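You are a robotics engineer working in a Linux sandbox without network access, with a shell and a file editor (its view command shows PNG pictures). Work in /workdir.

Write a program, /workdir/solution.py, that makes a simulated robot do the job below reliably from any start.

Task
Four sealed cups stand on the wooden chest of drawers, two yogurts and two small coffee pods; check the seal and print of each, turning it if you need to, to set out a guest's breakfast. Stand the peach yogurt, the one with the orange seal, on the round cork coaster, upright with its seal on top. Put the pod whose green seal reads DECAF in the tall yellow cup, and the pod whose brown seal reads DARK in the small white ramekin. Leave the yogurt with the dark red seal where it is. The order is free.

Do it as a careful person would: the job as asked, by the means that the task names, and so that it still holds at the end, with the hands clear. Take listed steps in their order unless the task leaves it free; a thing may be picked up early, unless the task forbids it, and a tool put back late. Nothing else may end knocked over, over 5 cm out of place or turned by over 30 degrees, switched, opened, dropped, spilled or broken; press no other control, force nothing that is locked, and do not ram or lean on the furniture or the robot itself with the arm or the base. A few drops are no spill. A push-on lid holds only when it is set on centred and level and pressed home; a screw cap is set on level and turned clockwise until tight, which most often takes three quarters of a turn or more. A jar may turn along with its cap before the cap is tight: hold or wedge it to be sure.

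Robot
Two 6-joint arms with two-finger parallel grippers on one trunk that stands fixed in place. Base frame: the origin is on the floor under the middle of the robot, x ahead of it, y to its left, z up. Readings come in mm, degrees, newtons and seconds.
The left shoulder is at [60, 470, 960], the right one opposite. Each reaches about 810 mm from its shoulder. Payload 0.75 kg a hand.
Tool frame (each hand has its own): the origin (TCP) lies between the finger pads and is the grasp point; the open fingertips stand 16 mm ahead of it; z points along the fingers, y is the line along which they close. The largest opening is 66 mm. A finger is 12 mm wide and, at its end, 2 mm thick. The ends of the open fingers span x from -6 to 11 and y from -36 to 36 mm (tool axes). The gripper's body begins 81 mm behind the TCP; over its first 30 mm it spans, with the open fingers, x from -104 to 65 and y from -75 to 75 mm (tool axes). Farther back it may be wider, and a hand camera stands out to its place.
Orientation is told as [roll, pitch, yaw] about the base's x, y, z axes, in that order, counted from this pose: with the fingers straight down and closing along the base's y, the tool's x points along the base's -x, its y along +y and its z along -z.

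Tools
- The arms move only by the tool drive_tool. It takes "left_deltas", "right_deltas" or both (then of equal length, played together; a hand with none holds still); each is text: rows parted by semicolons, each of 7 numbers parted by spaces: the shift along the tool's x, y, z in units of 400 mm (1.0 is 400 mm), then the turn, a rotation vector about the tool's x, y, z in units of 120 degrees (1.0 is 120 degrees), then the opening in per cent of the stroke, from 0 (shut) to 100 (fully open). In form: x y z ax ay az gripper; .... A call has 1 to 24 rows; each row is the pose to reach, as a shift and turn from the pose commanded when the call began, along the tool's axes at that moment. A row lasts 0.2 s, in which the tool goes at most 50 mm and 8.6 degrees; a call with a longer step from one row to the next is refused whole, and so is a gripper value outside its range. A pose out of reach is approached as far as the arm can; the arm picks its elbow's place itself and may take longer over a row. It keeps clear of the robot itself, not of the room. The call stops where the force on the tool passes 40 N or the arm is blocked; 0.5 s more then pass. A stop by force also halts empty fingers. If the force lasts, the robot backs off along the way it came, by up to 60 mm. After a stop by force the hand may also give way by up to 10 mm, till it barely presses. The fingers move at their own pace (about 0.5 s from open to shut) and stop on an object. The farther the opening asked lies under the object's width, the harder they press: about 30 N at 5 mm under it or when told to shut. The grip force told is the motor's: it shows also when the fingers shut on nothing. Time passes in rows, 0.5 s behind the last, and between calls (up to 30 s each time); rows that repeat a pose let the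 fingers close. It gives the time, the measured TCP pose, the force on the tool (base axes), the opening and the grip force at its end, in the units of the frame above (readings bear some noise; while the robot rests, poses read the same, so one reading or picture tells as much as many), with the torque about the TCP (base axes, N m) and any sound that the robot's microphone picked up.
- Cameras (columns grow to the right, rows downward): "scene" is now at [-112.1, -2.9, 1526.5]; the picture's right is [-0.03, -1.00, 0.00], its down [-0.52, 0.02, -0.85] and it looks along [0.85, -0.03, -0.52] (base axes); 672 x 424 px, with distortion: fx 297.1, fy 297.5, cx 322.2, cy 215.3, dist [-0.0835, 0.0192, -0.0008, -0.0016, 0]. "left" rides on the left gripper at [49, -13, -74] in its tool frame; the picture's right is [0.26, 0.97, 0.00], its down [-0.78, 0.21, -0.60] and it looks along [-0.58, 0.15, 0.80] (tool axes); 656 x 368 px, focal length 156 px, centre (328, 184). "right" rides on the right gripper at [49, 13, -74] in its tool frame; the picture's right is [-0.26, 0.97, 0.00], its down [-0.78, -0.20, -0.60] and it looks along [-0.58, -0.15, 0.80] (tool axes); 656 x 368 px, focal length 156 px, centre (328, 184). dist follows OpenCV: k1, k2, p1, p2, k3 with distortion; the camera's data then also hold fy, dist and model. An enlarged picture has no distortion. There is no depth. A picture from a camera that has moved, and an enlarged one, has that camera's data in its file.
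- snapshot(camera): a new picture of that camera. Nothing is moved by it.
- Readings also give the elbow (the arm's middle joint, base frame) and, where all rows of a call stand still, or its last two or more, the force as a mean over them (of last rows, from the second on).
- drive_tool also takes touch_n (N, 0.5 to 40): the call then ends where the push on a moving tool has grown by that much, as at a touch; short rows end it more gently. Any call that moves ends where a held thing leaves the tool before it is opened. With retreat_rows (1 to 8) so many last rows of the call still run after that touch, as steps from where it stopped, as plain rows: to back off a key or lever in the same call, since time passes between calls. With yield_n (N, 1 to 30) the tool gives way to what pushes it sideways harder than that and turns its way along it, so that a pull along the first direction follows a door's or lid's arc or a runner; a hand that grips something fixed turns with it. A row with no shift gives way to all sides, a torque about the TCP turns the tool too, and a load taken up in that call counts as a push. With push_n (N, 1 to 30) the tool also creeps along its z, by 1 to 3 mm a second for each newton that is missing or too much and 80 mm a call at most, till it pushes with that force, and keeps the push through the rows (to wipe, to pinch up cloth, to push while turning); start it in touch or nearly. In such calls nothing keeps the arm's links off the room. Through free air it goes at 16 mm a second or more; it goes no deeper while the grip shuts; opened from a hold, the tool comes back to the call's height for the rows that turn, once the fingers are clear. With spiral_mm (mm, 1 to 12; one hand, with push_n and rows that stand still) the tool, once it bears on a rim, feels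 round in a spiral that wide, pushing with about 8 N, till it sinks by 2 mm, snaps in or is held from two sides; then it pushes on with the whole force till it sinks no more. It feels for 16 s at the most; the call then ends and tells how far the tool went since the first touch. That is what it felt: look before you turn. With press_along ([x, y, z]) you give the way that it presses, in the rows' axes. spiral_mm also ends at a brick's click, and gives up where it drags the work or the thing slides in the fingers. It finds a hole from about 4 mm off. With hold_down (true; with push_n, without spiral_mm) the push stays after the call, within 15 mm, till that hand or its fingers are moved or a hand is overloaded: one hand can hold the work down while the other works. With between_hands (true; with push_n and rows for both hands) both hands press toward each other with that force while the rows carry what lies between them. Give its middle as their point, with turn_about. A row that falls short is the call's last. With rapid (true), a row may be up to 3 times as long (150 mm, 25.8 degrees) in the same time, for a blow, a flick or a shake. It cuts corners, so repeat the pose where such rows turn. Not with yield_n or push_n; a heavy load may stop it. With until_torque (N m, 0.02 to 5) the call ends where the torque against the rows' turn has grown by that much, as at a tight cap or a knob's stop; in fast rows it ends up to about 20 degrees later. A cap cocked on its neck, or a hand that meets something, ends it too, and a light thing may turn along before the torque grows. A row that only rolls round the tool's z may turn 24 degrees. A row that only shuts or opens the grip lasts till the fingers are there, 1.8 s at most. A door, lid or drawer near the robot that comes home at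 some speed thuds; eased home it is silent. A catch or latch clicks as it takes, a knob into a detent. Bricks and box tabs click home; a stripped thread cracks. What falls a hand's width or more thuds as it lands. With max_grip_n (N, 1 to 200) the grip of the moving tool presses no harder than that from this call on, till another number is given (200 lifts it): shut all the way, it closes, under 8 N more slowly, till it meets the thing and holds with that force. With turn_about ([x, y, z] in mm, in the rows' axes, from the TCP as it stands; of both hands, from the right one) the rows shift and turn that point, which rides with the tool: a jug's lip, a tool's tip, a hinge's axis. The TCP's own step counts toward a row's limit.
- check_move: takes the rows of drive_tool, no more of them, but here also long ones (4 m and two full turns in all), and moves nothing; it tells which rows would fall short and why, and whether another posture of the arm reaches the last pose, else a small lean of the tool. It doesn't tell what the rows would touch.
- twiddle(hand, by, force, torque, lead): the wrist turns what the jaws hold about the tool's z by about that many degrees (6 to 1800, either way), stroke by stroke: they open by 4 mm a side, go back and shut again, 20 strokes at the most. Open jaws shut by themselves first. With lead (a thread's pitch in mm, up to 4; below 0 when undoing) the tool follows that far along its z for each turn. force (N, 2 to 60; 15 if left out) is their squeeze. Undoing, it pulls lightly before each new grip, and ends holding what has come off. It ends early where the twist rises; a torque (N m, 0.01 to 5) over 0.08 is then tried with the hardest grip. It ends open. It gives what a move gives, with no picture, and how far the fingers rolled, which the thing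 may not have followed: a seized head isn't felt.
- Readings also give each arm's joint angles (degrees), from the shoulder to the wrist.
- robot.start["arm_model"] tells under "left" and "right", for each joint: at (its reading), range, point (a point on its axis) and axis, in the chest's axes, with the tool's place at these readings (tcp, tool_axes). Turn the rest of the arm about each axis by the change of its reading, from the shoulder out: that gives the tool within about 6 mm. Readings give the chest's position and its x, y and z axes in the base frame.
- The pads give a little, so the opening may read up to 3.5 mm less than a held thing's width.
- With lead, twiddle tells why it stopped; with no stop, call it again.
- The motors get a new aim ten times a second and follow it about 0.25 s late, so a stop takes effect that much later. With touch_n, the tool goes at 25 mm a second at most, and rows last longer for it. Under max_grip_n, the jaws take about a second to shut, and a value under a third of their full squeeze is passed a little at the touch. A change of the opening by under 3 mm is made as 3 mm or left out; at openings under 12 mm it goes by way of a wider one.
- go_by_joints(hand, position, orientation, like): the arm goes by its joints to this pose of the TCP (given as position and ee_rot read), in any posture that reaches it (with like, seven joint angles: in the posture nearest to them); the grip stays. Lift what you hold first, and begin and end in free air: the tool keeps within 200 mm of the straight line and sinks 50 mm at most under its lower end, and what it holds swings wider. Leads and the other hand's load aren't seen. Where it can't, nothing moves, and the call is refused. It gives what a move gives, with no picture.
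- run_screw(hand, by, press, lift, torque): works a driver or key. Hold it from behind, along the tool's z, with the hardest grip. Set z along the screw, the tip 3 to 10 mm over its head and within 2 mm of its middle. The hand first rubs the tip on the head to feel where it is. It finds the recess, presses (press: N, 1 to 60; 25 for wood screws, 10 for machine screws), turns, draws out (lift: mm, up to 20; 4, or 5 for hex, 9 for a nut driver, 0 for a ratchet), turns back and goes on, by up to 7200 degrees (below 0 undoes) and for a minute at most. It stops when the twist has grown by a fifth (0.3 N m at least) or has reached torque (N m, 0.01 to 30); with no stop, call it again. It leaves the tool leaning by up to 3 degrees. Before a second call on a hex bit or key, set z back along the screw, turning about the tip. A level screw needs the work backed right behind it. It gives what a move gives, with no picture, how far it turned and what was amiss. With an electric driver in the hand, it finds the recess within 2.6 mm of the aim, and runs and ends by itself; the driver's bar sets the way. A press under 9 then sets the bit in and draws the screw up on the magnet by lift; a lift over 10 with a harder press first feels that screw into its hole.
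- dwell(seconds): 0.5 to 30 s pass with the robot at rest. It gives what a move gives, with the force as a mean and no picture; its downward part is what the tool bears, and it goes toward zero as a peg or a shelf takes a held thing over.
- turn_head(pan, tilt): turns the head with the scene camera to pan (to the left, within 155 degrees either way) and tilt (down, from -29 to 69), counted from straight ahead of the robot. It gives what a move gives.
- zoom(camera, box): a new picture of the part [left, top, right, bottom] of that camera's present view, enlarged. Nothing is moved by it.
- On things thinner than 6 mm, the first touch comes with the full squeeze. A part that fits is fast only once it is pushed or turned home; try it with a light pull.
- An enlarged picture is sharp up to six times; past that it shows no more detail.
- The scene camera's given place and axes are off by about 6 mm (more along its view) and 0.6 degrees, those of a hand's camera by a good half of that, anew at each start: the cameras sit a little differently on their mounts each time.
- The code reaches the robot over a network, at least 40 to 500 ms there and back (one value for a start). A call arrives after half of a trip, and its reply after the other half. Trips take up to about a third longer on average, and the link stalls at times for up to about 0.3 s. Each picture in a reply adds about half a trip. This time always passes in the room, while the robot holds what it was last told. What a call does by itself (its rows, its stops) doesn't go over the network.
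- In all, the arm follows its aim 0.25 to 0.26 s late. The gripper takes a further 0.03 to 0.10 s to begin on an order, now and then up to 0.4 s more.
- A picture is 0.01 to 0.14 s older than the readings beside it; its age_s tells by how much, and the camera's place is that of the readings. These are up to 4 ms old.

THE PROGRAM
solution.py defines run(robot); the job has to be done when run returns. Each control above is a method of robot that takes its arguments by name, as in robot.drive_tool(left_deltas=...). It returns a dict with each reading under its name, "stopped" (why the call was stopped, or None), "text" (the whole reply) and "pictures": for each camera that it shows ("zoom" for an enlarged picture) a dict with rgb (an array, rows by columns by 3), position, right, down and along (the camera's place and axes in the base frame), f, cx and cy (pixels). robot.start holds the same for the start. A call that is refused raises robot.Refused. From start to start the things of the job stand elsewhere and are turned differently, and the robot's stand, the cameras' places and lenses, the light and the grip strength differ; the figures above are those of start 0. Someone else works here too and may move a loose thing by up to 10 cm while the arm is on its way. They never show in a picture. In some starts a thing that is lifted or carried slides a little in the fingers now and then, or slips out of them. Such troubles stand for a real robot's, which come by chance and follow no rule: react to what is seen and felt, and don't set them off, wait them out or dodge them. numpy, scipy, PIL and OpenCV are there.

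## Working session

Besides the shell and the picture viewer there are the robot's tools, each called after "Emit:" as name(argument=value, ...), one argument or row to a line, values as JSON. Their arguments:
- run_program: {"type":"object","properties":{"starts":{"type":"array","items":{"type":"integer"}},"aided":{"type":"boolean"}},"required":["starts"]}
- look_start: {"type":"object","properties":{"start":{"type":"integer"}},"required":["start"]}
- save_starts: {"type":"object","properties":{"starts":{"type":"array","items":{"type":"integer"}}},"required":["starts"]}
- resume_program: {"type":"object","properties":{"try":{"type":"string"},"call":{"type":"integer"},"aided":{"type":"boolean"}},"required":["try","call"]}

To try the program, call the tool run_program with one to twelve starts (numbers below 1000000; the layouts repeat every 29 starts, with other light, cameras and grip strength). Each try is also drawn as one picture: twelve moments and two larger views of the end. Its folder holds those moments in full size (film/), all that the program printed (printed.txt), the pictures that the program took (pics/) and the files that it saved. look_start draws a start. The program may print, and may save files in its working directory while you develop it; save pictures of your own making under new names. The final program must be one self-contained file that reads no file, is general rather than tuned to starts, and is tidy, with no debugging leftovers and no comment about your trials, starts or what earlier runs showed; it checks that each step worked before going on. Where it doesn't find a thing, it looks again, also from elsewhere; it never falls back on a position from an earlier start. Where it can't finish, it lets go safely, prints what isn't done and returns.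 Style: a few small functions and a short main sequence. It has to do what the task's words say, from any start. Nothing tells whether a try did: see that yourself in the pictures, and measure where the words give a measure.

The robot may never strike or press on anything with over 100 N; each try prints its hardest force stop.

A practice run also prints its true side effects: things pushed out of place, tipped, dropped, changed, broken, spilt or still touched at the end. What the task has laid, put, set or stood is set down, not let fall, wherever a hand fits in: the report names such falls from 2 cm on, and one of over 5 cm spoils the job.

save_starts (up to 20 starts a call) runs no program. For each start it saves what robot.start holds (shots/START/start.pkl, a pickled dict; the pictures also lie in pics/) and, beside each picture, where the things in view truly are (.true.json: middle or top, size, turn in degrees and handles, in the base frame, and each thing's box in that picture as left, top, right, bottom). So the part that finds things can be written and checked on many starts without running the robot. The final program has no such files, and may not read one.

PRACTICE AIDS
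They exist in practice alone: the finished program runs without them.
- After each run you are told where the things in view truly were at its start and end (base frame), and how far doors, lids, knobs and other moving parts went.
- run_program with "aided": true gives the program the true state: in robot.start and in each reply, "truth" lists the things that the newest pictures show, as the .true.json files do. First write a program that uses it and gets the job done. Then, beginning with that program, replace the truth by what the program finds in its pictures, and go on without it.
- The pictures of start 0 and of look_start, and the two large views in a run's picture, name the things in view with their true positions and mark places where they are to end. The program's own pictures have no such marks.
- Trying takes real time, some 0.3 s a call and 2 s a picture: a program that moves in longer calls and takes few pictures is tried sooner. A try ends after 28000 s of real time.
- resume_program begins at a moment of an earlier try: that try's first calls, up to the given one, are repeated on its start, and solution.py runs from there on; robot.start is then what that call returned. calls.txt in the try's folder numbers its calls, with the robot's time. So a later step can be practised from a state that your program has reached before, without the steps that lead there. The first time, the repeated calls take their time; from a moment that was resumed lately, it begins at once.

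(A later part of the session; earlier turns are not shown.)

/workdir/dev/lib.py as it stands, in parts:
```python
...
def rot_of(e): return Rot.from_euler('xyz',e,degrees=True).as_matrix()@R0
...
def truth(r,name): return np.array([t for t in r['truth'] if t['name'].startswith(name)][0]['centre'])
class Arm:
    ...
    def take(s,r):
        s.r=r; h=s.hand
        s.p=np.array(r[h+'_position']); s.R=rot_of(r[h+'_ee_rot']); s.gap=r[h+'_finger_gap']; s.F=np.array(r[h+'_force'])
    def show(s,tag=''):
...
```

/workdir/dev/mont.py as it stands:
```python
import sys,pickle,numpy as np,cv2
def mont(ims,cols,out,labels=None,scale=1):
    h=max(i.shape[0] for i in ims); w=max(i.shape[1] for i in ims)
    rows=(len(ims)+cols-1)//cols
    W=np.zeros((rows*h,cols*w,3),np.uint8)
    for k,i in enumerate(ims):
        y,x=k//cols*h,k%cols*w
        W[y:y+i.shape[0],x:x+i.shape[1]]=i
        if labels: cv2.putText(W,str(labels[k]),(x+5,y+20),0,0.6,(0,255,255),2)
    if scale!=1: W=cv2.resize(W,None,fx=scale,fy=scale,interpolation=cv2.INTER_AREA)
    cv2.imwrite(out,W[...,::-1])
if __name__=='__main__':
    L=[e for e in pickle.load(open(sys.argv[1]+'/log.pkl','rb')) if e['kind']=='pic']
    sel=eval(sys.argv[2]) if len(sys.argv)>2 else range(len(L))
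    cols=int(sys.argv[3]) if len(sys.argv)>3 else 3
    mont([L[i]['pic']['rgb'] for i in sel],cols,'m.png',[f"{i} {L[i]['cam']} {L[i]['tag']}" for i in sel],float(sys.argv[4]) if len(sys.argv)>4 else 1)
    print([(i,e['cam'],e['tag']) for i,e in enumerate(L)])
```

```bash
cd /workdir; cat > dev/vision.py <<'E'
from collections import namedtuple

import cv2
import numpy as np
from scipy.ndimage import map_coordinates
from scipy.spatial.transform import Rotation

TOP = 1000.0
UP = np.array([0.0, 0.0, 1.0])

# Colour mixes in which a surface stands out from what lies around it.
WHITE, GREEN, DARK = (0, .4, .6), (-.8, .8, 0), (-.3, -.5, -.2)
VIVID, BRIGHT = (.4, .4, -.8), (.4, 1.2, .2)

# A body of revolution: radii at its foot and top, height, and the radius and lower edge of its cap.
Shape = namedtuple('Shape', 'foot top height cap cap_z wall_mix top_mix wall_paint top_paint')
SHAPES = {
    'decaf': Shape(17.6, 22.3, 42, 22.5, 40.8, WHITE, GREEN, 'white', 'green'),
    'dark': Shape(17.6, 22.3, 42, 22.5, 40.8, WHITE, DARK, 'white', 'brown'),
    'peach': Shape(28, 35, 64.8, 38.5, 55.8, WHITE, VIVID, 'white', 'vivid'),
    'cherry': Shape(28, 35, 64.8, 38.5, 55.8, WHITE, DARK, 'white', 'red'),
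    'cup': Shape(26.7, 34, 85.5, 34, 85.5, VIVID, VIVID, 'vivid', 'vivid'),
    'ramekin': Shape(36.5, 42, 41.3, 42, 41.3, WHITE, WHITE, 'white', 'white'),
    'coaster': Shape(47.6, 47.6, 6, 47.6, 6, BRIGHT, BRIGHT, 'cork', 'cork'),
}
PODS = ('decaf', 'dark')
PRINT_RING = 19.7

# Edge points with their tangents, outward directions and colour mixes; a line is a thin bright stripe.
Outline = namedtuple('Outline', 'points tangents outward mixes line')
Sighting = namedtuple('Sighting', 'foot axis quality')


def unit(v):
    return v / np.linalg.norm(v, axis=-1, keepdims=True)


def turn_onto(a, b):
    """The smallest rotation that takes direction a to direction b."""
    return Rotation.align_vectors([b], [a])[0].as_matrix()


def grid(spread, step):
    axes = [np.arange(-int(s / step), int(s / step) + 1) * step for s in spread]
    return np.stack(np.meshgrid(*axes), -1).reshape(-1, 3).astype(float)


class View:
    """An undistorted picture with its camera's place and axes."""

    def __init__(self, picture, position=None, axes=None):
        self.rgb = cv2.GaussianBlur(picture['rgb'].astype(np.float32), (0, 0), 0.7)
        self.position = picture['position'] if position is None else position
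        self.axes = np.array([picture[k] for k in ('right', 'down', 'along')]) if axes is None else axes
        self.focal, self.centre = picture['f'], np.array([picture['cx'], picture['cy']])
        self.clear = np.pad(np.ones(np.subtract(self.rgb.shape[:2], 4), np.uint8), 2)
        hue, sat, val = cv2.split(cv2.cvtColor(cv2.GaussianBlur(self.rgb, (0, 0), 0.8) / 255, cv2.COLOR_RGB2HSV))
        self.paints = {
            'white': (sat < 0.3) & (val > 0.28),
            'green': (hue > 85) & (hue < 175) & (sat > 0.2),
            'brown': ((hue < 45) | (hue > 345)) & (sat > 0.15) & (val < 0.38),
            'red': ((hue > 320) | (hue < 5)) & (sat > 0.5),
            'vivid': (hue > 20) & (hue < 58) & (sat > 0.75),
            'cork': (hue > 22) & (hue < 45) & (sat > 0.3) & (sat < 0.88) & (val > 0.25),
        }

    def project(self, points):
        q = (points - self.position) @ self.axes.T
        return q[..., :2] / np.maximum(q[..., 2:], 5) * self.focal + self.centre

    def pixels_per_mm(self, point):
        return self.focal / max((point - self.position) @ self.axes[2], 30)

    def hide(self, points, margin=3):
        """Leave out of every fit what lies behind the convex body of these points."""
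        hull = cv2.convexHull(self.project(points).astype(np.int32))
        cv2.fillConvexPoly(self.clear, hull, 0)
        cv2.polylines(self.clear, [hull], True, 0, 2 * margin)

    def at(self, image, uv):
        u = np.clip(uv[..., 0].astype(int), 0, image.shape[1] - 1)
        v = np.clip(uv[..., 1].astype(int), 0, image.shape[0] - 1)
        return image[v, u]

    def between(self, uv):
        where = [uv[..., 1] - 0.5, uv[..., 0] - 0.5]
        return np.stack([map_coordinates(self.rgb[..., c], where, order=1, mode='nearest') for c in range(3)], -1)

    def normals(self, outline):
        uv = self.project(outline.points)
        normals = unit((self.project(outline.points + outline.tangents) - uv)[:, ::-1] * [1, -1] + 1e-9)
        outward = ((self.project(outline.points + outline.outward) - uv) * normals).sum(1, keepdims=True)
        return np.where(outward < 0, -normals, normals)


def join(pieces):
    return Outline(*(np.concatenate(field) for field in zip(*pieces)))


def piece(points, tangents, outward, mix, line=False):
    n = len(points)
    return Outline(points, *(np.broadcast_to(v, (n, 3)) for v in (tangents, outward, mix)), np.full(n, line))


def radials(angles):
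    return np.stack([np.cos(angles), np.sin(angles), 0 * angles], -1)


def body_frame(view, shape, foot, axis):
    """The body's axes, the camera's place in them, its bearing and the half angle of the wall that it sees."""
    frame = turn_onto(UP, axis)
    eye = (view.position - foot) @ frame
    cone = shape.foot + (shape.top - shape.foot) * eye[2] / shape.cap_z
    return frame, eye, np.arctan2(eye[1], eye[0]), np.arccos(np.clip(cone / (np.hypot(*eye[:2]) + 1e-6), -1, 1))


def under_cap(shape, points, eye):
    """Which points the cap hides from a camera above it."""
    if eye[2] < shape.cap_z + 1:
        return np.zeros(len(points), bool)
    through = points + (eye - points) * ((shape.cap_z - points[:, 2:]) / (eye[2] - points[:, 2:]))
    return (points[:, 2] < shape.cap_z - 0.1) & (np.hypot(*through[:, :2].T) < shape.cap + 0.5)


def outline_of(view, name, foot, axis):
    """The edges that a thing shows to the camera."""
    shape = SHAPES[name]
    frame, eye, bearing, half = body_frame(view, shape, foot, axis)
    around = np.linspace(-np.pi, np.pi, 48, endpoint=False)
    near, far = around[abs(around) < half - 0.15], around[abs(around) > half + 0.05]

    def ring(radius, z, angles, outward, mix, line=False):
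        out = radials(bearing + angles)
        return piece(out * radius + UP * z, np.cross(UP, out), out * outward[0] + UP * outward[1], mix, line)

    pieces = []
    if name != 'coaster':
        pieces.append(ring(shape.foot, 0.3, near, (0, -1), shape.wall_mix))
        slant = radials(bearing + np.array([-half, half])) * (shape.top - shape.foot) + UP * shape.cap_z
        for out, rise in zip(radials(bearing + np.array([-half, half])), slant if half > 0.2 else []):
            heights = np.linspace(0.3 if shape.cap > shape.top + 1 else 0.08, 0.92, 12)[:, None]
            pieces.append(piece(out * shape.foot + heights * rise, unit(rise), out, shape.wall_mix))
    if shape.cap_z < shape.height:
        pieces.append(ring(shape.cap, shape.cap_z, near, (0, 1), shape.wall_mix))
    if eye[2] < 0:
        pieces.append(ring(shape.foot, 0.3, far, (1, 0), shape.wall_mix))
    if eye[2] < shape.height:
        pieces.append(ring(shape.cap, shape.height, near, (0, 1), shape.top_mix))
    else:
        pieces.append(ring(shape.cap, shape.height, around if name == 'coaster' else far, (1, 0), shape.top_mix))
    if eye[2] > shape.height + 0.25 * np.hypot(*eye[:2]):
        if name in PODS:
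            pieces.append(ring(PRINT_RING, shape.height, around, (1, 0), WHITE, line=True))
        elif name in ('cup', 'ramekin'):
            pieces.append(ring(shape.top - 2.6, shape.height, near, (-1, 0), BRIGHT))
    whole = join(pieces)
    points, tangents, outward, mixes, line = (field[~under_cap(shape, whole.points, eye)] for field in whole)
    return Outline(points @ frame.T + foot, tangents @ frame.T, outward @ frame.T, mixes, line)


def faces_of(view, name, foot, axis):
    """Points on the top and on the wall of a thing that the camera sees, with the paint that each face has."""
    shape = SHAPES[name]
    frame, eye, bearing, half = body_frame(view, shape, foot, axis)
    faces = []
    if eye[2] > shape.height + 0.1 * np.hypot(*eye[:2]):
        disc = np.concatenate([radials(np.arange(12) * np.pi / 6) * shape.cap * r for r in (0.4, 0.72)])
        faces.append((disc + UP * shape.height, shape.top_paint))
    out = radials(bearing + np.linspace(-0.7, 0.7, 7) * half)
    wall = np.concatenate([out * (shape.foot + (shape.top - shape.foot) * h) + UP * shape.cap_z * h
                           for h in (0.35, 0.55, 0.75)])
    if half > 0.6 and name != 'coaster':
        faces.append((wall[~under_cap(shape, wall, eye)], shape.wall_paint))
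    return [(points @ frame.T + foot, paint) for points, paint in faces if len(points)]


def paint_match(view, faces, shifts):
    """For each shift, the share of the right paint on the worst face."""
    match = np.ones(len(shifts))
    for points, paint in faces:
        uv = view.project(points + shifts[:, None])
        seen = view.at(view.clear, uv)
        match = np.minimum(match, ((view.at(view.paints[paint], uv) * seen).sum(1) + 1.5) / (seen.sum(1) + 3))
    return match


def edge_match(view, outline, shifts, reach):
    """For each shift, how well the outline's steps lie within reach (mm) of steps in the picture."""
    steps = ~outline.line
    across = view.normals(outline)[steps] * max(1.5, reach * view.pixels_per_mm(outline.points.mean(0)))
    uv = view.project(outline.points[steps] + shifts[:, None])
    inside, outside = view.at(view.rgb, uv - across), view.at(view.rgb, uv + across)
    contrast = ((inside - outside) * outline.mixes[steps]).sum(-1) / (inside.max(-1) + outside.max(-1) + 20)
    seen = view.at(view.clear, uv)
    return (np.clip(contrast / 0.12, -0.5, 1) * seen + 0.4 * (1 - seen)).mean(1)


def nearest_edges(view, outline, reach):
    """The strongest fitting edge across each outline point: its pixel, the normal, and whether it is seen and clear."""
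    uv, normals = view.project(outline.points), view.normals(outline)
    scale = view.pixels_per_mm(outline.points.mean(0))
    offsets = np.linspace(-1, 1, 33) * max(1.2, reach * scale)
    across = normals[:, None] * max(1, 0.5 * scale) * np.where(outline.line, 1.6, 1)[:, None, None]
    spots = uv[:, None] + offsets[:, None] * normals[:, None]
    inside, middle, outside = (view.between(spots + k * across) for k in (-1, 0, 1))
    rise = np.where(outline.line[:, None, None], middle - np.maximum(inside, outside), inside - outside)
    response = (rise * outline.mixes[:, None]).sum(-1)
    rows, best = np.arange(len(uv)), response.argmax(1)
    seen = view.at(view.clear, spots[rows, best]) > 0
    strong = response[rows, best] > 0.04 * (middle[rows, best].max(-1) + 20)
    return spots[rows, best], normals, seen, seen & strong & (best > 0) & (best < len(offsets) - 1)


def fit(view, outline_at, guess, sigma, reaches=(3, 2, 1.5, 1, 1)):
    """Fit the parameters of outline_at to the picture's edges; give them and the share of the outline found."""
    state, sigma = np.array(guess, float), np.array(sigma, float)
    quality = 0.0
    for reach in reaches:
        outline, motions = outline_at(state)
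        if len(outline.points) < 12:
            return state, 0.0
        edges, normals, seen, found = nearest_edges(view, outline, reach)
        uv = view.project(outline.points)
        slopes = np.stack([((view.project(outline.points + 0.1 * m) - uv) * normals).sum(1) * 10 for m in motions], 1)
        misses, step = ((edges - uv) * normals).sum(1), np.zeros(len(state))
        noise = max(0.4, 0.25 * view.pixels_per_mm(outline.points.mean(0)))
        for width in (4, 2, 1.5, 1.5):
            weights = found / (1 + ((misses - slopes @ step) / (width * noise)) ** 2) / (3 * noise) ** 2
            step = np.linalg.solve(slopes.T @ (slopes * weights[:, None]) + np.diag(sigma ** -2),
                                   slopes.T @ (weights * misses) - (state - guess) / sigma ** 2)
        state += step
        quality = (found & (abs(misses - slopes @ step) < 2.5 * noise)).sum() / max(seen.sum(), 0.5 * len(seen))
    return state, quality


def locate(view, name, foot, spread, axis=UP, lean=0.01):
    """Find a thing within spread (mm along x, y, z) of foot, with its axis within about lean degrees of axis."""
    start, spread = np.array(foot, float), np.array(spread, float)
    foot, box = start, spread
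    for step in (5, 2):
        shifts = grid(box, step)
        score = edge_match(view, outline_of(view, name, foot, axis), shifts, 0.8 * step)
        foot = foot + shifts[(score + paint_match(view, faces_of(view, name, foot, axis), shifts)).argmax()]
        box = np.minimum(spread, 6)
    frame, middle = turn_onto(UP, axis), SHAPES[name].height * 0.7

    def pose(state):
        leaning = Rotation.from_rotvec(frame[:, :2] @ state[3:], degrees=True).apply(axis)
        return foot + (axis - leaning) * middle + state[:3], leaning

    def outline_at(state):
        base, leaning = pose(state)
        outline = outline_of(view, name, base, leaning)
        arms = np.radians(outline.points - base - leaning * middle)
        return outline, [*np.eye(3), np.cross(frame[:, 0], arms), np.cross(frame[:, 1], arms)]

    state, quality = fit(view, outline_at, np.zeros(5), [*np.maximum(spread, 0.01), lean, lean], (3, 3, 2, 1.5, 1, 1))
    paint = paint_match(view, faces_of(view, name, *pose(state)), np.zeros((1, 3)))[0]
    return Sighting(*pose(state), quality * min(1, paint / 0.45))


# The left hand's camera in its tool frame; the right hand's is its mirror image.
MOUNT = np.array([49.0, -13.0, -74.0])
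MOUNT_AXES = np.array([[.2558, .9667, 0], [-.776, .2053, -.5965], [-.5767, .1526, .8026]])
# A finger as x, distance out from its pad, z: three edges that its camera sees, and a hull round all of it.
FINGER_EDGES = np.array([[[15.1, 17.9, -16.4], [8.3, 4.2, 16.5]], [[6, .5, 16.5], [1.2, .5, 16.7]],
                         [[-2.7, .9, 12.2], [-21.5, 6.1, -40]]])
FINGER_HULL = np.array([[8.3, 0, 16.5], [8.3, 4.2, 16.5], [-1.1, 0, 16.7], [-1.1, 4.2, 16.7], [-21.5, 6, -40],
                        [19.5, 6, -38], [19.5, 27, -38], [-21.5, 27, -40], [-24, 7, -52], [24, 7, -47], [24, 29, -47]])


def both_fingers(points, gap):
    return [(points + [0, gap / 2, 0]) * [1, side, 1] for side in (-1, 1)]


def camera_mount(side):
    if side == 'left':
        return MOUNT, MOUNT_AXES
    return MOUNT * [1, -1, 1], MOUNT_AXES * [1, -1, 1] * [[-1], [1], [1]]


def mount_from_fingers(picture, side, gap):
    """Where a hand's camera truly sits in the tool frame, from how it sees the fingers, and how sure that is."""
    nominal, axes = camera_mount(side)
    view = View(picture, nominal, axes)
    pieces = [piece(np.linspace(a, b, n), unit(b - a), np.array(out), DARK) for edges in both_fingers(FINGER_EDGES, gap)
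              for (a, b), n, out in zip(edges, (20, 8, 24), ([1, 0, 0], [0, 0, 1], [-1, 0, 0]))]
    fingers = join(pieces)
    shifts = grid([12, 12, 12], 1.5)
    guess = shifts[(edge_match(view, fingers, shifts, 1.5) - 2e-4 * (shifts ** 2).sum(1)).argmax()]
    shift, quality = fit(view, lambda s: (fingers._replace(points=fingers.points + s), np.eye(3)), guess, [5, 5, 5])
    return nominal - shift, quality
E
cat > dev/t1.py <<'E'
import sys,os; sys.path.insert(0,'dev')
from lib import *
from vision import *
from mont import mont
NM=dict(decaf='decaf',dark='dark',peach='peach',cherry='cherry',cup='yellow',ramekin='ramekin',coaster='cork')
def draw(view,items,S=1.5):
    im=cv2.resize(view.rgb.astype(np.uint8),None,fx=S,fy=S,interpolation=cv2.INTER_CUBIC)
    cs,_=cv2.findContours(cv2.resize(view.clear,None,fx=S,fy=S,interpolation=0),cv2.RETR_LIST,cv2.CHAIN_APPROX_SIMPLE); cv2.drawContours(im,cs,-1,(255,0,255),1)
    for n,s in items:
        o=outline_of(view,n,s.foot,s.axis)
        if len(o.points)<3: continue
        e,_,seen,found=nearest_edges(view,o,1)
        for u,f in zip(view.project(o.points),found): cv2.circle(im,(int(S*u[0]),int(S*u[1])),1,(0,255,255) if f else (255,0,0),-1)
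    return im
if __name__=='__main__':
  L=[e for e in pickle.load(open(sys.argv[1]+'/log.pkl','rb')) if e['kind']=='pic']
  T={'truth':L[0]['truth']}; ims=[];lab=[]
  for i,e in enumerate(L):
    h=e['cam']
    if h=='scene' or e['r'] is None: continue
    r=e['r']; gap=r[h+'_finger_gap']; t0=time.time()
    if gap>30: m,q=mount_from_fingers(e['pic'],h,gap)
    R=rot_of(r[h+'_ee_rot']); p=np.array(r[h+'_position'])
    view=View(e['pic'],p+R@m,camera_mount(h)[1]@R.T)
    for f in both_fingers(FINGER_HULL,gap): view.hide(p+f@R.T)
    print(i,e['tag'],'mount',np.round(m,1),round(q,2)); items=[]
    for n in SHAPES:
        c=truth(T,NM[n])*[1,1,0]+[0,0,1000]
        uv=view.project(c+[0,0,SHAPES[n].height]); d=np.linalg.norm(c-view.position)
        if d>260 or not view.at(view.clear,uv): continue
        s=locate(view,n,c,[25,25,20],lean=4); items.append((n,s))
        F=turn_onto(s.axis,UP); rel=F@(s.foot-p)
        print('    ',n,'d',round(d),'q',round(s.quality,2),'tilt',np.round(Rotation.from_matrix(F).as_rotvec(degrees=True)[:2],1),'true-read',np.round(c-rel-p,1),round(time.time()-t0,1))
    ims.append(draw(view,items)[:330,150:850].copy()); lab.append(i)
  mont(ims[:15],3,'m.png',lab,0.9)
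E
python3 dev/t1.py runs/005_start0
```

```text
7 dec0 mount [ 42.4  -7.8 -68.1] 0.98
     decaf d 184 q 0.94 tilt [-3.   0.4] true-read [-3.8 -2.8 -2.8] 0.5
9 dec25 mount [ 42.4  -7.8 -68.3] 0.99
     decaf d 169 q 0.95 tilt [-3.7  1.8] true-read [-2.2 -2.7 -1.8] 0.5
11 dec50 mount [ 42.3  -7.8 -68. ] 1.0
     decaf d 146 q 0.82 tilt [-4.7  1.5] true-read [-0.6  1.4 -0.7] 0.5
     coaster d 224 q 0.95 tilt [-3.7  4.2] true-read [8.6 2.5 5.2] 0.5
13 grip66 mount [ 42.5  -7.9 -68.1] 0.98
     decaf d 146 q 0.84 tilt [-4.6  1.7] true-read [-0.3  1.4 -0.5] 0.4
     coaster d 224 q 0.98 tilt [-3.6  4.3] true-read [8.8 3.  5.8] 0.5
15 grip0 mount [ 42.5  -7.9 -68.1] 0.98
     decaf d 146 q 0.79 tilt [-4.7  1.7] true-read [-0.2  1.7 -0.5] 0.1
     coaster d 224 q 0.92 tilt [-3.4  4. ] true-read [8.3 2.4 6. ] 0.2
17 grip100 mount [ 42.3  -7.8 -67.8] 0.99
     decaf d 146 q 0.81 tilt [-4.6  1.5] true-read [-0.6  1.5 -0.5] 0.4
     coaster d 224 q 0.94 tilt [-3.4  3.9] true-read [7.9 2.5 6.2] 0.5
19 yog mount [ 42.3  -7.8 -67.7] 0.95
     peach d 210 q 0.57 tilt [0.3 2.6] true-read [-5.3  8.7 13.6] 0.4
21 yog-20 mount [ 42.3  -7.8 -67.8] 0.98
     peach d 206 q 0.49 tilt [0.2 2.3] true-read [-15.1  13.   12.4] 0.4
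     coaster d 204 q 1.0 tilt [-2.6  5.1] true-read [ 1.7  5.3 -3.8] 0.5
23 cup mount [ 42.3  -7.8 -67.8] 0.96
     cup d 174 q 0.96 tilt [-5.4  3.1] true-read [1.7 6.5 2.6] 0.4
25 far mount [ 42.3  -7.8 -67.7] 0.99
27 far2 mount [ 42.3  -7.8 -67.7] 1.0
     cherry d 259 q 0.37 tilt [-2.8 -0.8] true-read [-5.3  0.9 14.1] 0.4
29 R0 mount [ 51.2  12.1 -72.3] 0.99
     dark d 191 q 0.97 tilt [-0.  -1.9] true-read [ 2.5 -1.2 -4.6] 0.5
31 R25 mount [ 51.3  12.1 -72.4] 0.97
     dark d 177 q 0.98 tilt [-1.2 -1.2] true-read [ 3.1  1.4 -3.1] 0.4
33 R25 mount [ 51.3  12.2 -72.5] 0.92
     cherry d 241 q 0.89 tilt [-1.2 -2.6] true-read [-4.2 -0.6 -4. ] 0.4
     ramekin d 168 q 0.77 tilt [-0.9 -1.9] true-read [-0.4  1.  -0.7] 0.5
```

View /workdir/m.png

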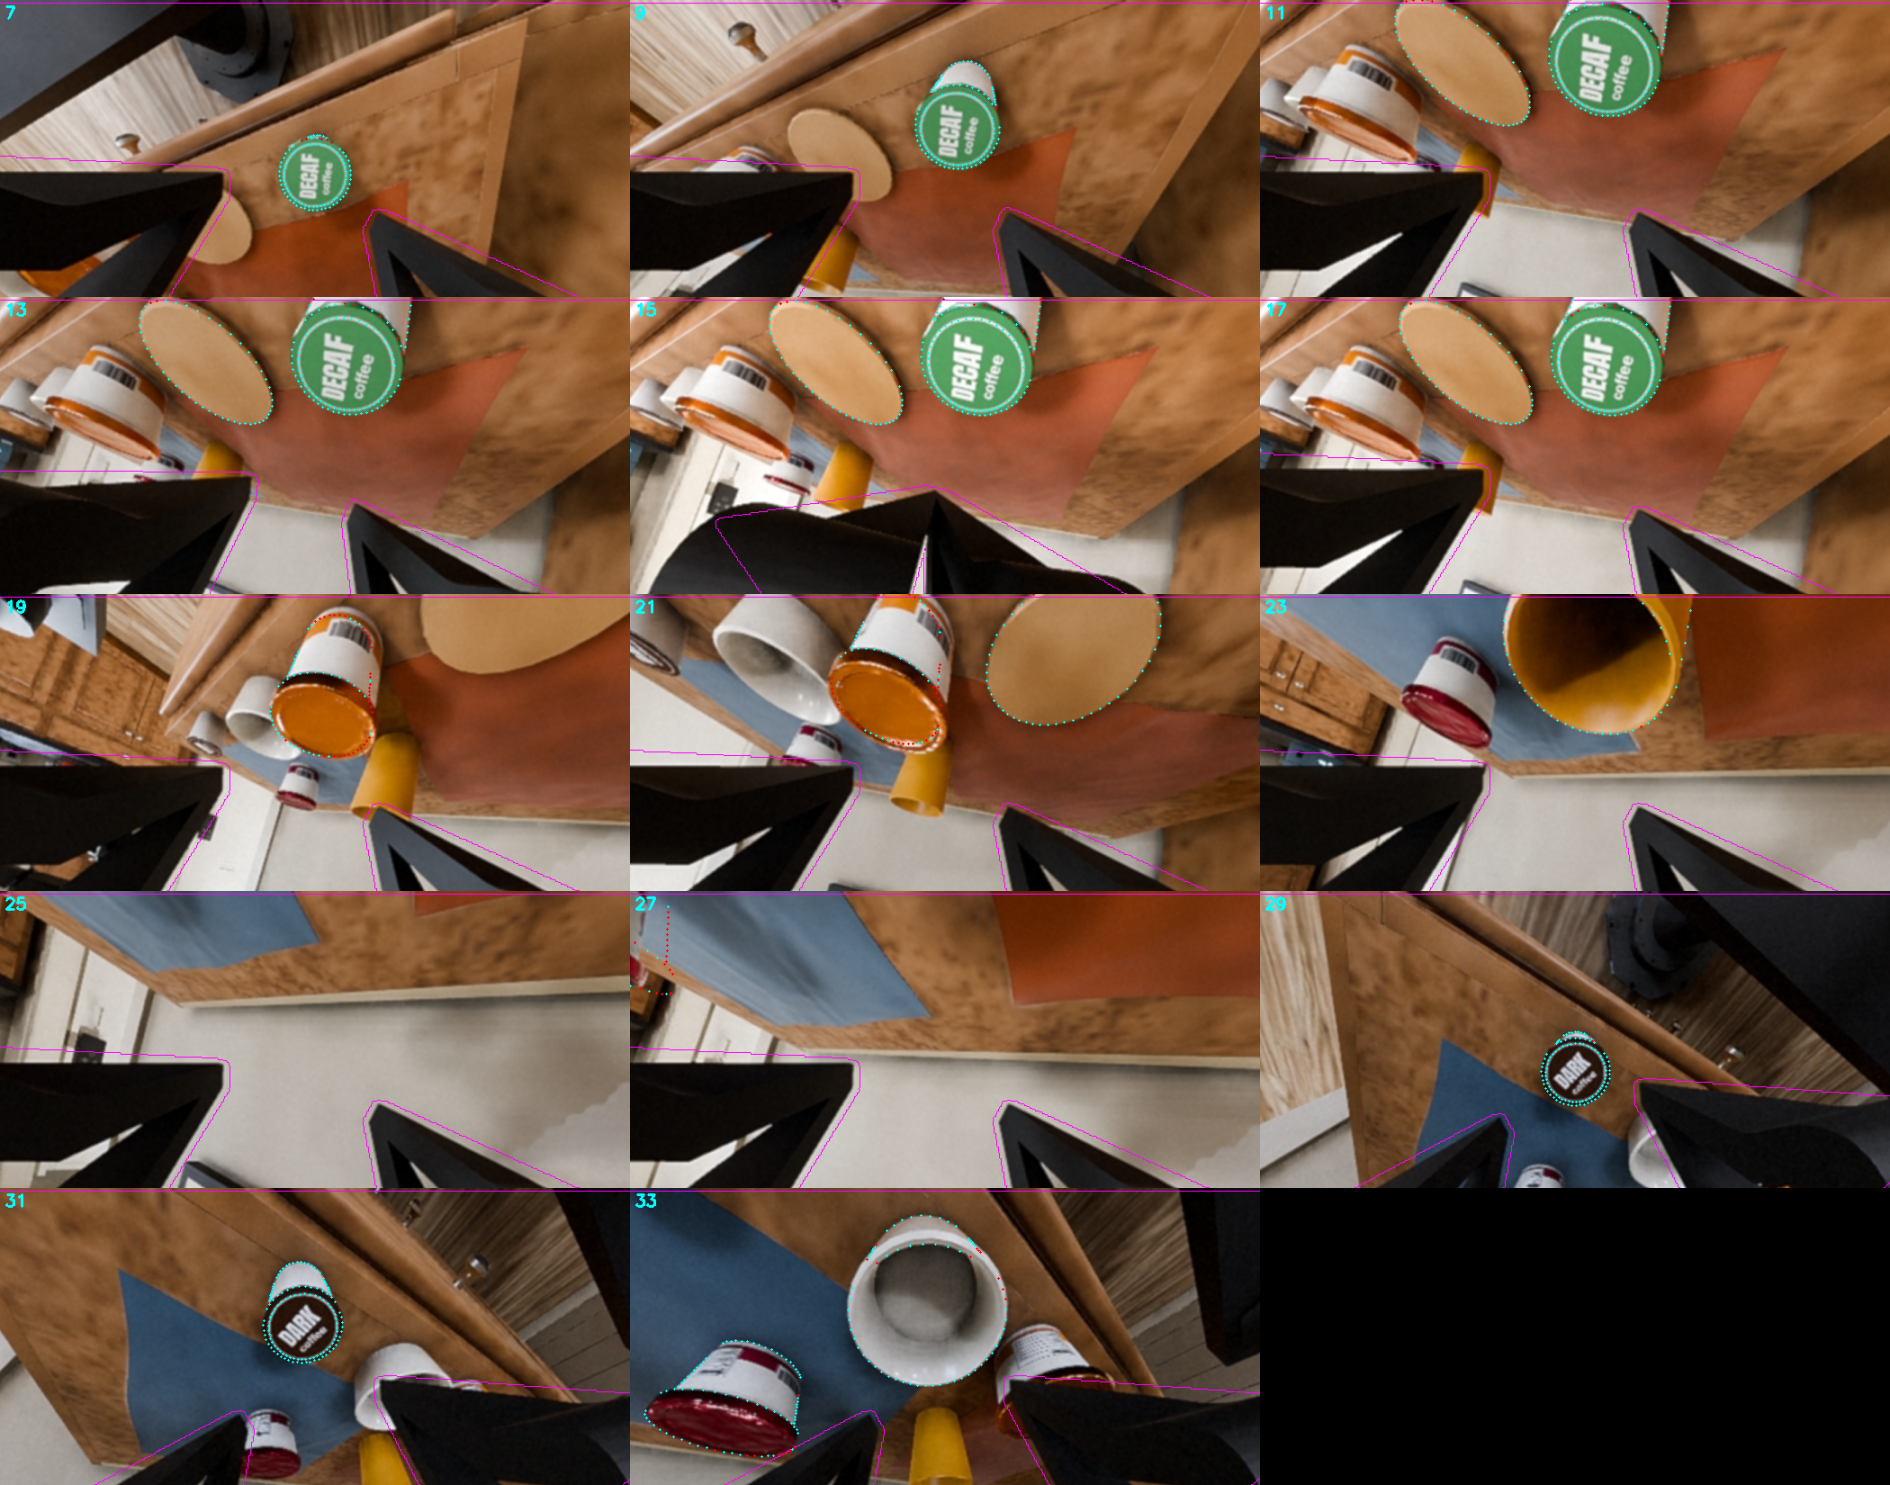

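```bash
cd /workdir; python3 - <<'E'
import sys,os; sys.path.insert(0,'/workdir/dev')
from lib import *
from mont import mont
st=pickle.load(open('shots/18/start.pkl','rb')); print(st['text'])
ims=[]
for s in (18,47,6):
    st=pickle.load(open(f'shots/{s}/start.pkl','rb')); pic=st['pictures']['scene']; off={18:-20,47:-20,6:80}[s]
    im=cv2.resize((255*(pic['rgb']/255.)**.6).astype(np.uint8),None,fx=1.4,fy=1.4)
    for x in (300,400,500,600,700):
        for y in range(-400,501,100):
            u=project(pic,np.array([x,y+off,1000.]))[0]*1.4; cv2.circle(im,(int(u[0]),int(u[1])),2,(0,255,255) if y else (255,0,0),-1)
    ims.append(im)
ims.append(cv2.resize(pickle.load(open('shots/18/start.pkl','rb'))['pictures']['left']['rgb'],None,fx=1.4,fy=1.4))
mont(ims,2,'m.png',scale=.9)
E
```

```text
time: 0.0
left_position: [229.0, 644.3, 1150.6]
left_ee_rot: [46.2, -34.9, -15.3]
left_force: [-2.0, 2.7, 0.6]
left_moment: [0.0, -0.07, -0.03]
left_finger_gap: 66.0
left_gripper_force: 0.2
left_joint angles: [-45.8, -54.7, 0.0, 128.8, -0.2, 50.5, -45.8]
left_elbow: [-86.8, 318.9, 1181.9]
right_position: [300.5, -469.9, 1158.1]
right_ee_rot: [-0.1, 0.3, -0.1]
right_force: [-0.6, -0.4, -0.4]
right_moment: [0.0, 0.01, 0.0]
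right_finger_gap: 66.0
right_gripper_force: 0.0
right_joint angles: [0.1, -19.3, 0.0, 90.8, -0.1, 108.8, 0.0]
right_elbow: [17.0, -470.0, 1263.1]
chest position: [-0.1, 0.0, 960.1]
chest axes: [[1.0, 0.0, 0.0], [0.0, 1.0, 0.0], [0.0, 0.0, 1.0]]
head pan, tilt: [12.3, 40.9]
```

View /workdir/m.png

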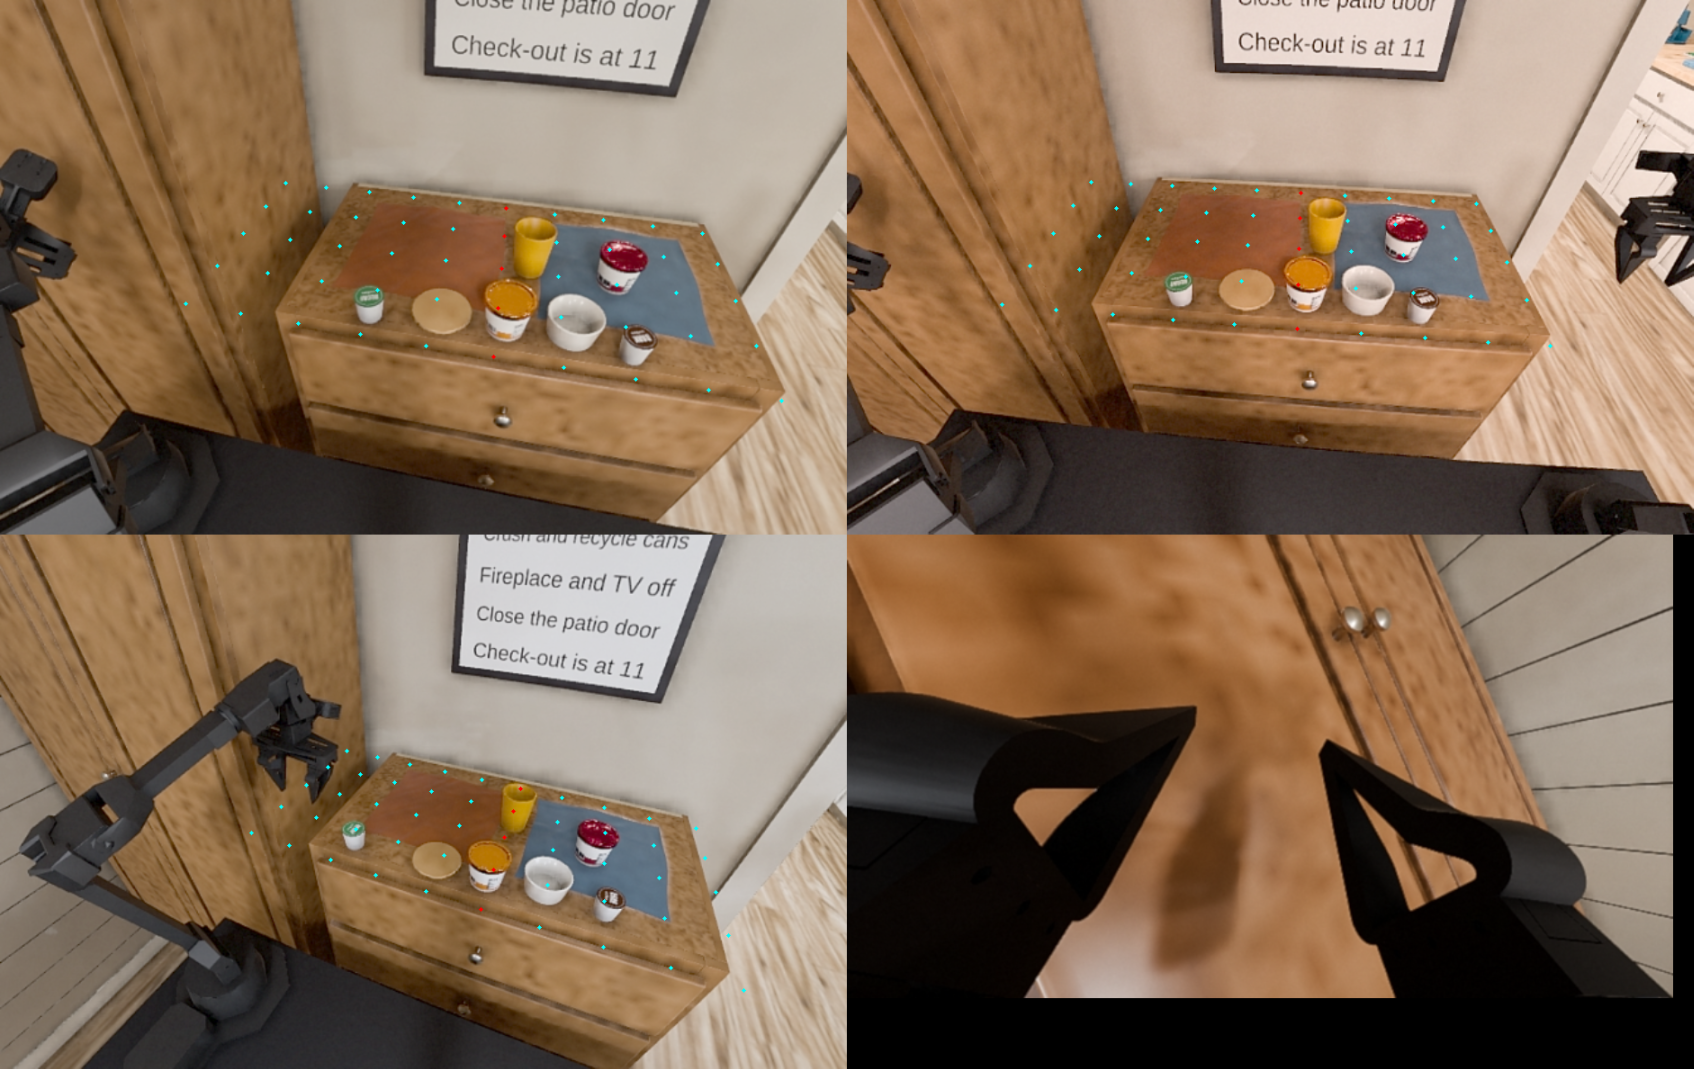

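```bash
cd /workdir; python3 - <<'E'
s=open('dev/vision.py').read()
a=s.index("def locate("); b=s.index("# The left hand's camera")
s=s[:a]+'''def best_places(view, name, foot, axis, spread, step, count):
    """The likeliest places for a thing on a grid round foot, well apart from each other."""
    shifts = grid(spread, step)
    score = edge_match(view, outline_of(view, name, foot, axis), shifts, 0.8 * step)
    score += paint_match(view, faces_of(view, name, foot, axis), shifts)
    places = []
    for _ in range(count):
        if np.isfinite(score.max()):
            places.append(foot + shifts[score.argmax()])
            score[np.linalg.norm(foot + shifts - places[-1], axis=1) < 2.5 * step] = -np.inf
    return places


def refine(view, name, foot, axis, slack, lean):
    """Fit a thing's pose from close by, letting it shift by about slack (mm) and lean by about lean (degrees)."""
    frame, middle = turn_onto(UP, axis), SHAPES[name].height * 0.7

    def pose(state):
        leaning = Rotation.from_rotvec(frame[:, :2] @ state[3:], degrees=True).apply(axis)
        return foot + (axis - leaning) * middle + state[:3], leaning

    def outline_at(state):
        base, leaning = pose(state)
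        outline = outline_of(view, name, base, leaning)
        arms = np.radians(outline.points - base - leaning * middle)
        return outline, [*np.eye(3), np.cross(frame[:, 0], arms), np.cross(frame[:, 1], arms)]

    state, quality = fit(view, outline_at, np.zeros(5), [*np.maximum(slack, 0.01), lean, lean], (5, 4, 3, 2, 1.5, 1, 1))
    paint = paint_match(view, faces_of(view, name, *pose(state)), np.zeros((1, 3)))[0]
    return Sighting(*pose(state), quality * min(1, paint / 0.45))


def locate(view, name, foot, spread, axis=UP, lean=0.01):
    """Find a thing within spread (mm along x, y, z) of foot, with its axis within about lean degrees of axis."""
    best = Sighting(foot, axis, 0.0)
    for rough in best_places(view, name, foot, axis, spread, 5, 4):
        close, = best_places(view, name, rough, axis, np.minimum(spread, 6), 2, 1)
        best = max(best, refine(view, name, close, axis, spread, lean), key=lambda s: s.quality)
        if best.quality > 0.85:
            break
    return best


'''+s[b:]
open('dev/vision.py','w').write(s)
E
python3 dev/t1.py runs/005_start0 | grep -A2 yog
cat > dev/control.py <<'E'


SHOULDERS = {'left': np.array([60.0, 470, 960]), 'right': np.array([60.0, -470, 960])}
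FINGERS_DOWN = np.diag([-1.0, 1.0, -1.0])
WRIST_BACK, WRIST_REACH = 200, 590
STROKE = 66
PAD = np.array([2.0, 0, 8])


class Trouble(Exception):
    """A step did not work out."""


def tool_axes(tilt, heading):
    """Fingers leaning out from straight down by tilt, toward heading (degrees), and closing level."""
    return Rotation.from_euler('yz', [-tilt, heading], degrees=True).as_matrix() @ FINGERS_DOWN


def polar(side, point):
    x, y = (point - SHOULDERS[side])[:2]
    return np.array([np.hypot(x, y), np.degrees(np.arctan2(y, x)), point[2]])


def from_polar(side, radius, bearing, z):
    return SHOULDERS[side] * [1, 1, 0] + radius * radials(np.radians(bearing)) + UP * z


class Hand:
    """One arm. Its axes are the read ones put right by what its camera has seen of upright things."""

    def __init__(self, robot, side):
        self.robot, self.side = robot, side
        self.twist, self.mount, self.opening = np.eye(3), None, STROKE
        self.read(robot.start)
        self.aim, self.aim_axes = self.position, self.read_axes

    def read(self, reply):
        self.position = np.array(reply[self.side + '_position'])
        self.read_axes = Rotation.from_euler('xyz', reply[self.side + '_ee_rot'], degrees=True).as_matrix() @ FINGERS_DOWN
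        self.gap = reply[self.side + '_finger_gap']

    @property
    def axes(self):
        return self.read_axes @ self.twist

    def play(self, poses, **options):
        for first in range(0, len(poses), 24):
            rows = [[*(position - self.aim) @ self.aim_axes / 400,
                     *Rotation.from_matrix(self.aim_axes.T @ axes).as_rotvec(degrees=True) / 120,
                     100 * self.opening / STROKE] for position, axes in poses[first:first + 24]]
            text = '; '.join(' '.join(f'{value:.5f}' for value in row) for row in rows)
            reply = self.robot.drive_tool(**{self.side + '_deltas': text}, **options)
            self.read(reply)
            self.aim, self.aim_axes = poses[first:first + 24][-1]
            if reply['stopped']:
                self.aim, self.aim_axes = self.position, self.read_axes
                raise Trouble(f'the {self.side} arm was stopped: {reply["stopped"]}')

    def glide(self, position, axes=None, pace=40):
        """Ease to a pose, swinging about the shoulder, at no more than pace mm a row."""
        start, end = polar(self.side, self.aim), polar(self.side, position)
        goal_axes = self.aim_axes if axes is None else axes @ self.twist.T
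        turn = Rotation.from_matrix(self.aim_axes.T @ goal_axes).as_rotvec()
        length = np.linalg.norm((end - start) * [1, np.radians(max(start[0], end[0])), 1])
        count = int(1.6 * max(length / pace, np.degrees(np.linalg.norm(turn)) / 7)) + 1
        shares = (1 - np.cos(np.pi * np.arange(1, count + 1) / count)) / 2
        self.play([(from_polar(self.side, *(start + share * (end - start))),
                    self.aim_axes @ Rotation.from_rotvec(share * turn).as_matrix()) for share in [*shares, 1]])

    def reach(self, position, axes=None, pace=40, within=1.5):
        """Glide to a pose and make up for what the soft joints fall short by."""
        self.glide(position + UP * 2, axes, pace)
        for _ in range(3):
            miss = position - self.position
            if np.linalg.norm(miss) > within:
                self.glide(self.aim + 0.8 * miss, pace=10)

    def grip(self, opening, **options):
        self.opening = opening
        self.play([(self.aim, self.aim_axes)] * 4, **options)

    def rest(self):
        radius, bearing, z = polar(self.side, self.position)
        inward = -35 if self.side == 'left' else 35
        if z < 1135:
            self.glide(self.position + UP * (1150 - z))
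        if abs(bearing) < 10 or bearing * inward < 0:
            self.glide(from_polar(self.side, 180, bearing, 1160), tool_axes(40, bearing))
        self.glide(from_polar(self.side, 190, inward, 1160), tool_axes(40, inward))

    def look(self):
        picture = self.robot.snapshot(camera=self.side)['pictures'][self.side]
        if self.mount is None:
            mount, quality = mount_from_fingers(picture, self.side, self.gap)
            print('mount', mount, quality)
            if quality < 0.7:
                raise Trouble('the fingers are not seen clearly')
            self.mount = mount
        view = View(picture, self.position + self.axes @ self.mount, camera_mount(self.side)[1] @ self.axes.T)
        for finger in both_fingers(FINGER_HULL, self.gap):
            view.hide(self.position + finger @ self.axes.T)
        return view

    def sight(self, view, name, foot, spread, lean):
        """Where an upright thing stands as this arm reckons; how it seems to lean corrects the hand's axes."""
        seen = locate(view, name, foot, spread, lean=lean)
        if seen.quality < 0.55:
            raise Trouble(f'the {name} is not seen from the {self.side} hand')
        upright = turn_onto(seen.axis, UP)
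        self.twist = self.read_axes.T @ upright @ self.axes
        return self.position + upright @ (seen.foot - self.position)


def survey(robot):
    """Where each thing stands on the chest, from three enlarged pictures of the head's camera."""
    scene = View(robot.snapshot(camera='scene')['pictures']['scene'])
    found = {}
    for y in (-240, 40, 320):
        middle, spread = np.array([490, y, TOP]), np.array([190, 170, 0])
        corners = scene.project(middle + (grid([1, 1, 0], 1) * (spread + 45))[:, None] + [0 * UP, 80 * UP]).reshape(-1, 2)
        box = np.clip([*corners.min(0), *corners.max(0)], 0, scene.rgb.shape[1::-1] * 2)
        view = View(robot.zoom(camera='scene', box=[int(v) for v in box])['pictures']['zoom'])
        for name in SHAPES:
            seen = locate(view, name, middle, spread)
            if seen.quality > (found[name].quality if name in found else 0.5):
                found[name] = seen
    print({n: (np.round(s.foot[:2]), round(s.quality, 2)) for n, s in found.items()})
    return {name: seen.foot for name, seen in found.items()}


def tilt_to_reach(side, point):
    heading = polar(side, point)[1]
    for tilt in range(30, 76):
        if np.linalg.norm(point - WRIST_BACK * tool_axes(tilt, heading)[:, 2] - SHOULDERS[side]) < WRIST_REACH:
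            return tilt
    return None


def pick(hand, name, foot, tilt, height, force):
    axes = tool_axes(tilt, polar(hand.side, foot)[1])
    offset = UP * height - axes @ PAD
    hand.glide(foot + offset - 80 * axes[:, 2] + UP * 30, axes)
    spread, lean = [25, 25, 20], 4
    for back in (80, 45, 0):
        hand.reach(foot + offset - back * axes[:, 2], axes, 20, 1.5 if back < 60 else 4)
        foot = hand.sight(hand.look(), name, foot, spread, lean)
        print(name, back, 'foot', foot.round(1), 'miss', (foot + offset - back * axes[:, 2] - hand.position).round(1),
              'twist', Rotation.from_matrix(hand.twist).as_rotvec(degrees=True).round(1))
        spread, lean = [10, 10, 10], 1
    if np.linalg.norm(foot + offset - hand.position) > 2:
        hand.reach(foot + offset, axes)
    hand.grip(0, max_grip_n=force)
    print('gap', hand.gap)
    return foot - hand.position


def hull_of(name, foot, axis=UP):
    shape, ring = SHAPES[name], radials(np.linspace(0, 2 * np.pi, 16, endpoint=False))
    points = np.concatenate([ring * shape.foot, ring * shape.cap + UP * shape.cap_z, ring * shape.cap + UP * shape.height])
    return foot + points @ turn_onto(UP, axis).T


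def see_held(hand, view, name, hang):
    seen = locate(view, name, hand.position + hang, [6, 6, 10], lean=5)
    print('held', (seen.foot - hand.position).round(1), seen.axis.round(3), round(seen.quality, 2), hand.gap)
    view.hide(hull_of(name, seen.foot, seen.axis))
    return seen


def move_pod(hand, name, target, things):
    rim = SHAPES[target].height
    tilt = tilt_to_reach(hand.side, things[target] + UP * (rim + 62)) + 3
    print('tilt', tilt)
    hang = pick(hand, name, things[name], tilt, 42, 8)
    hand.glide(hand.position + UP * 15, pace=10)
    hang = see_held(hand, hand.look(), name, hang).foot - hand.position
    hand.glide(hand.position + UP * rim, pace=20)
    foot = things[target]
    turn = polar(hand.side, foot)[1] - polar(hand.side, things[name])[1]
    axes = tool_axes(tilt, polar(hand.side, foot)[1])
    hang = Rotation.from_euler('z', turn, degrees=True).apply(hang)
    spread = [25, 25, 15]
    for height in (rim + 12, rim - 15, rim - 33 if target == 'cup' else 12):
        hand.reach(foot + UP * height - hang, axes, 25 if height > rim else 8)
        view = hand.look()
        hang = see_held(hand, view, name, hang).foot - hand.position
        foot = hand.sight(view, target, foot, spread, 0.5)
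        print(target, foot.round(1), 'pod', (hand.position + hang).round(1))
        spread = [8, 8, 8]
    if target != 'cup':
        hand.reach(foot + UP * 6 - hang, axes, 8)
    hand.grip(hand.gap + 7)
    hand.look()
    hand.glide(hand.position + UP * 40, pace=10)
    hand.grip(STROKE)
    hand.look()
    hand.rest()


def move_yogurt(hand, things):
    hang = pick(hand, 'peach', things['peach'], 55, 17, 14)
    way = things['coaster'] - things['peach']
    start = hand.position
    hand.reach(start + UP * 18, pace=6, within=3)
    see_held(hand, hand.look(), 'peach', hang)
    axes = tool_axes(55, polar(hand.side, things['coaster'])[1])
    hand.reach(start + way + UP * 18, axes, 15, 2)
    see_held(hand, hand.look(), 'peach', hang)
    hand.reach(start + way + UP * 6.5, axes, 5)
    hand.grip(STROKE)
    hand.look()
    hand.glide(hand.position - 80 * axes[:, 2], pace=12)
    hand.look()
    hand.rest()


def run(robot):
    robot.turn_head(pan=5, tilt=42)
    left, right = Hand(robot, 'left'), Hand(robot, 'right')
    left.rest()
    right.rest()
    for job in (lambda t: move_pod(left, 'decaf', 'cup', t), lambda t: move_pod(right, 'dark', 'ramekin', t), lambda t: move_yogurt(left, t)):
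        try:
            job(survey(robot))
        except Trouble as trouble:
            print('TROUBLE', trouble)
            for hand in (left, right):
                hand.grip(STROKE)
                hand.rest()
    survey(robot)
E
cat > dev/rec.py <<'E'


# ---- development recorder ----
import pickle as _pk, traceback as _tb
_LOG=[]
class _Rec:
    def __init__(s,r): s._r=r; s.start=r.start; s.Refused=r.Refused; s.n=0; s.truth=r.start.get('truth')
    def __getattr__(s,name):
        f=getattr(s._r,name)
        def call(**kw):
            r=f(**kw); s.n+=1
            if r.get('truth'): s.truth=r['truth']
            _LOG.append(dict(kind='call',n=s.n,name=name,kw=kw,r={k:v for k,v in r.items() if k!='pictures'},pics={k:{a:b for a,b in p.items() if a!='rgb'} for k,p in r.get('pictures',{}).items()}))
            extra=[l for l in r['text'].split('\n') if not l.startswith(('time','left_','right_','chest','head','taken','left joints','right joints')) and 'times; it has' not in l]
            if extra or r['stopped']: print(f'#{s.n}',name,'STOPPED' if r['stopped'] else '',r['stopped'] or '',extra)
            return r
        return call
_locate=locate
def locate(view,name,foot,spread,axis=UP,lean=0.01):
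    s=_locate(view,name,foot,spread,axis,lean)
    _LOG.append(dict(kind='locate',n=_R[0].n,name=name,foot=np.array(foot),spread=spread,axis=axis,lean=lean,position=view.position,axes=view.axes,clear=np.packbits(view.clear),out=tuple(s)))
    return s
_run=run; _R=[None]
def run(robot):
    _R[0]=_Rec(robot)
    try: _run(_R[0])
    finally: _pk.dump(_LOG,open('log.pkl','wb'))
E
cat > build.sh <<'E'
#!/bin/sh
cd /workdir
if [ "$1" = final ]; then cat dev/vision.py dev/control.py > solution.py; else cat dev/vision.py dev/control.py $1 dev/rec.py > solution.py; fi
python3 -c "import ast;ast.parse(open('solution.py').read())"
E
chmod +x build.sh; ./build.sh
```

```text
19 yog mount [ 42.3  -7.8 -67.7] 0.95
     peach d 210 q 0.93 tilt [-3.7  2.8] true-read [-1.   6.7  2.5] 0.5
21 yog-20 mount [ 42.3  -7.8 -67.8] 0.98
     peach d 206 q 0.81 tilt [-2.8  2.3] true-read [-2.7  5.9 -5.7] 0.7
     coaster d 204 q 1.0 tilt [-2.6  5.1] true-read [ 1.7  5.2 -3.8] 0.8
```

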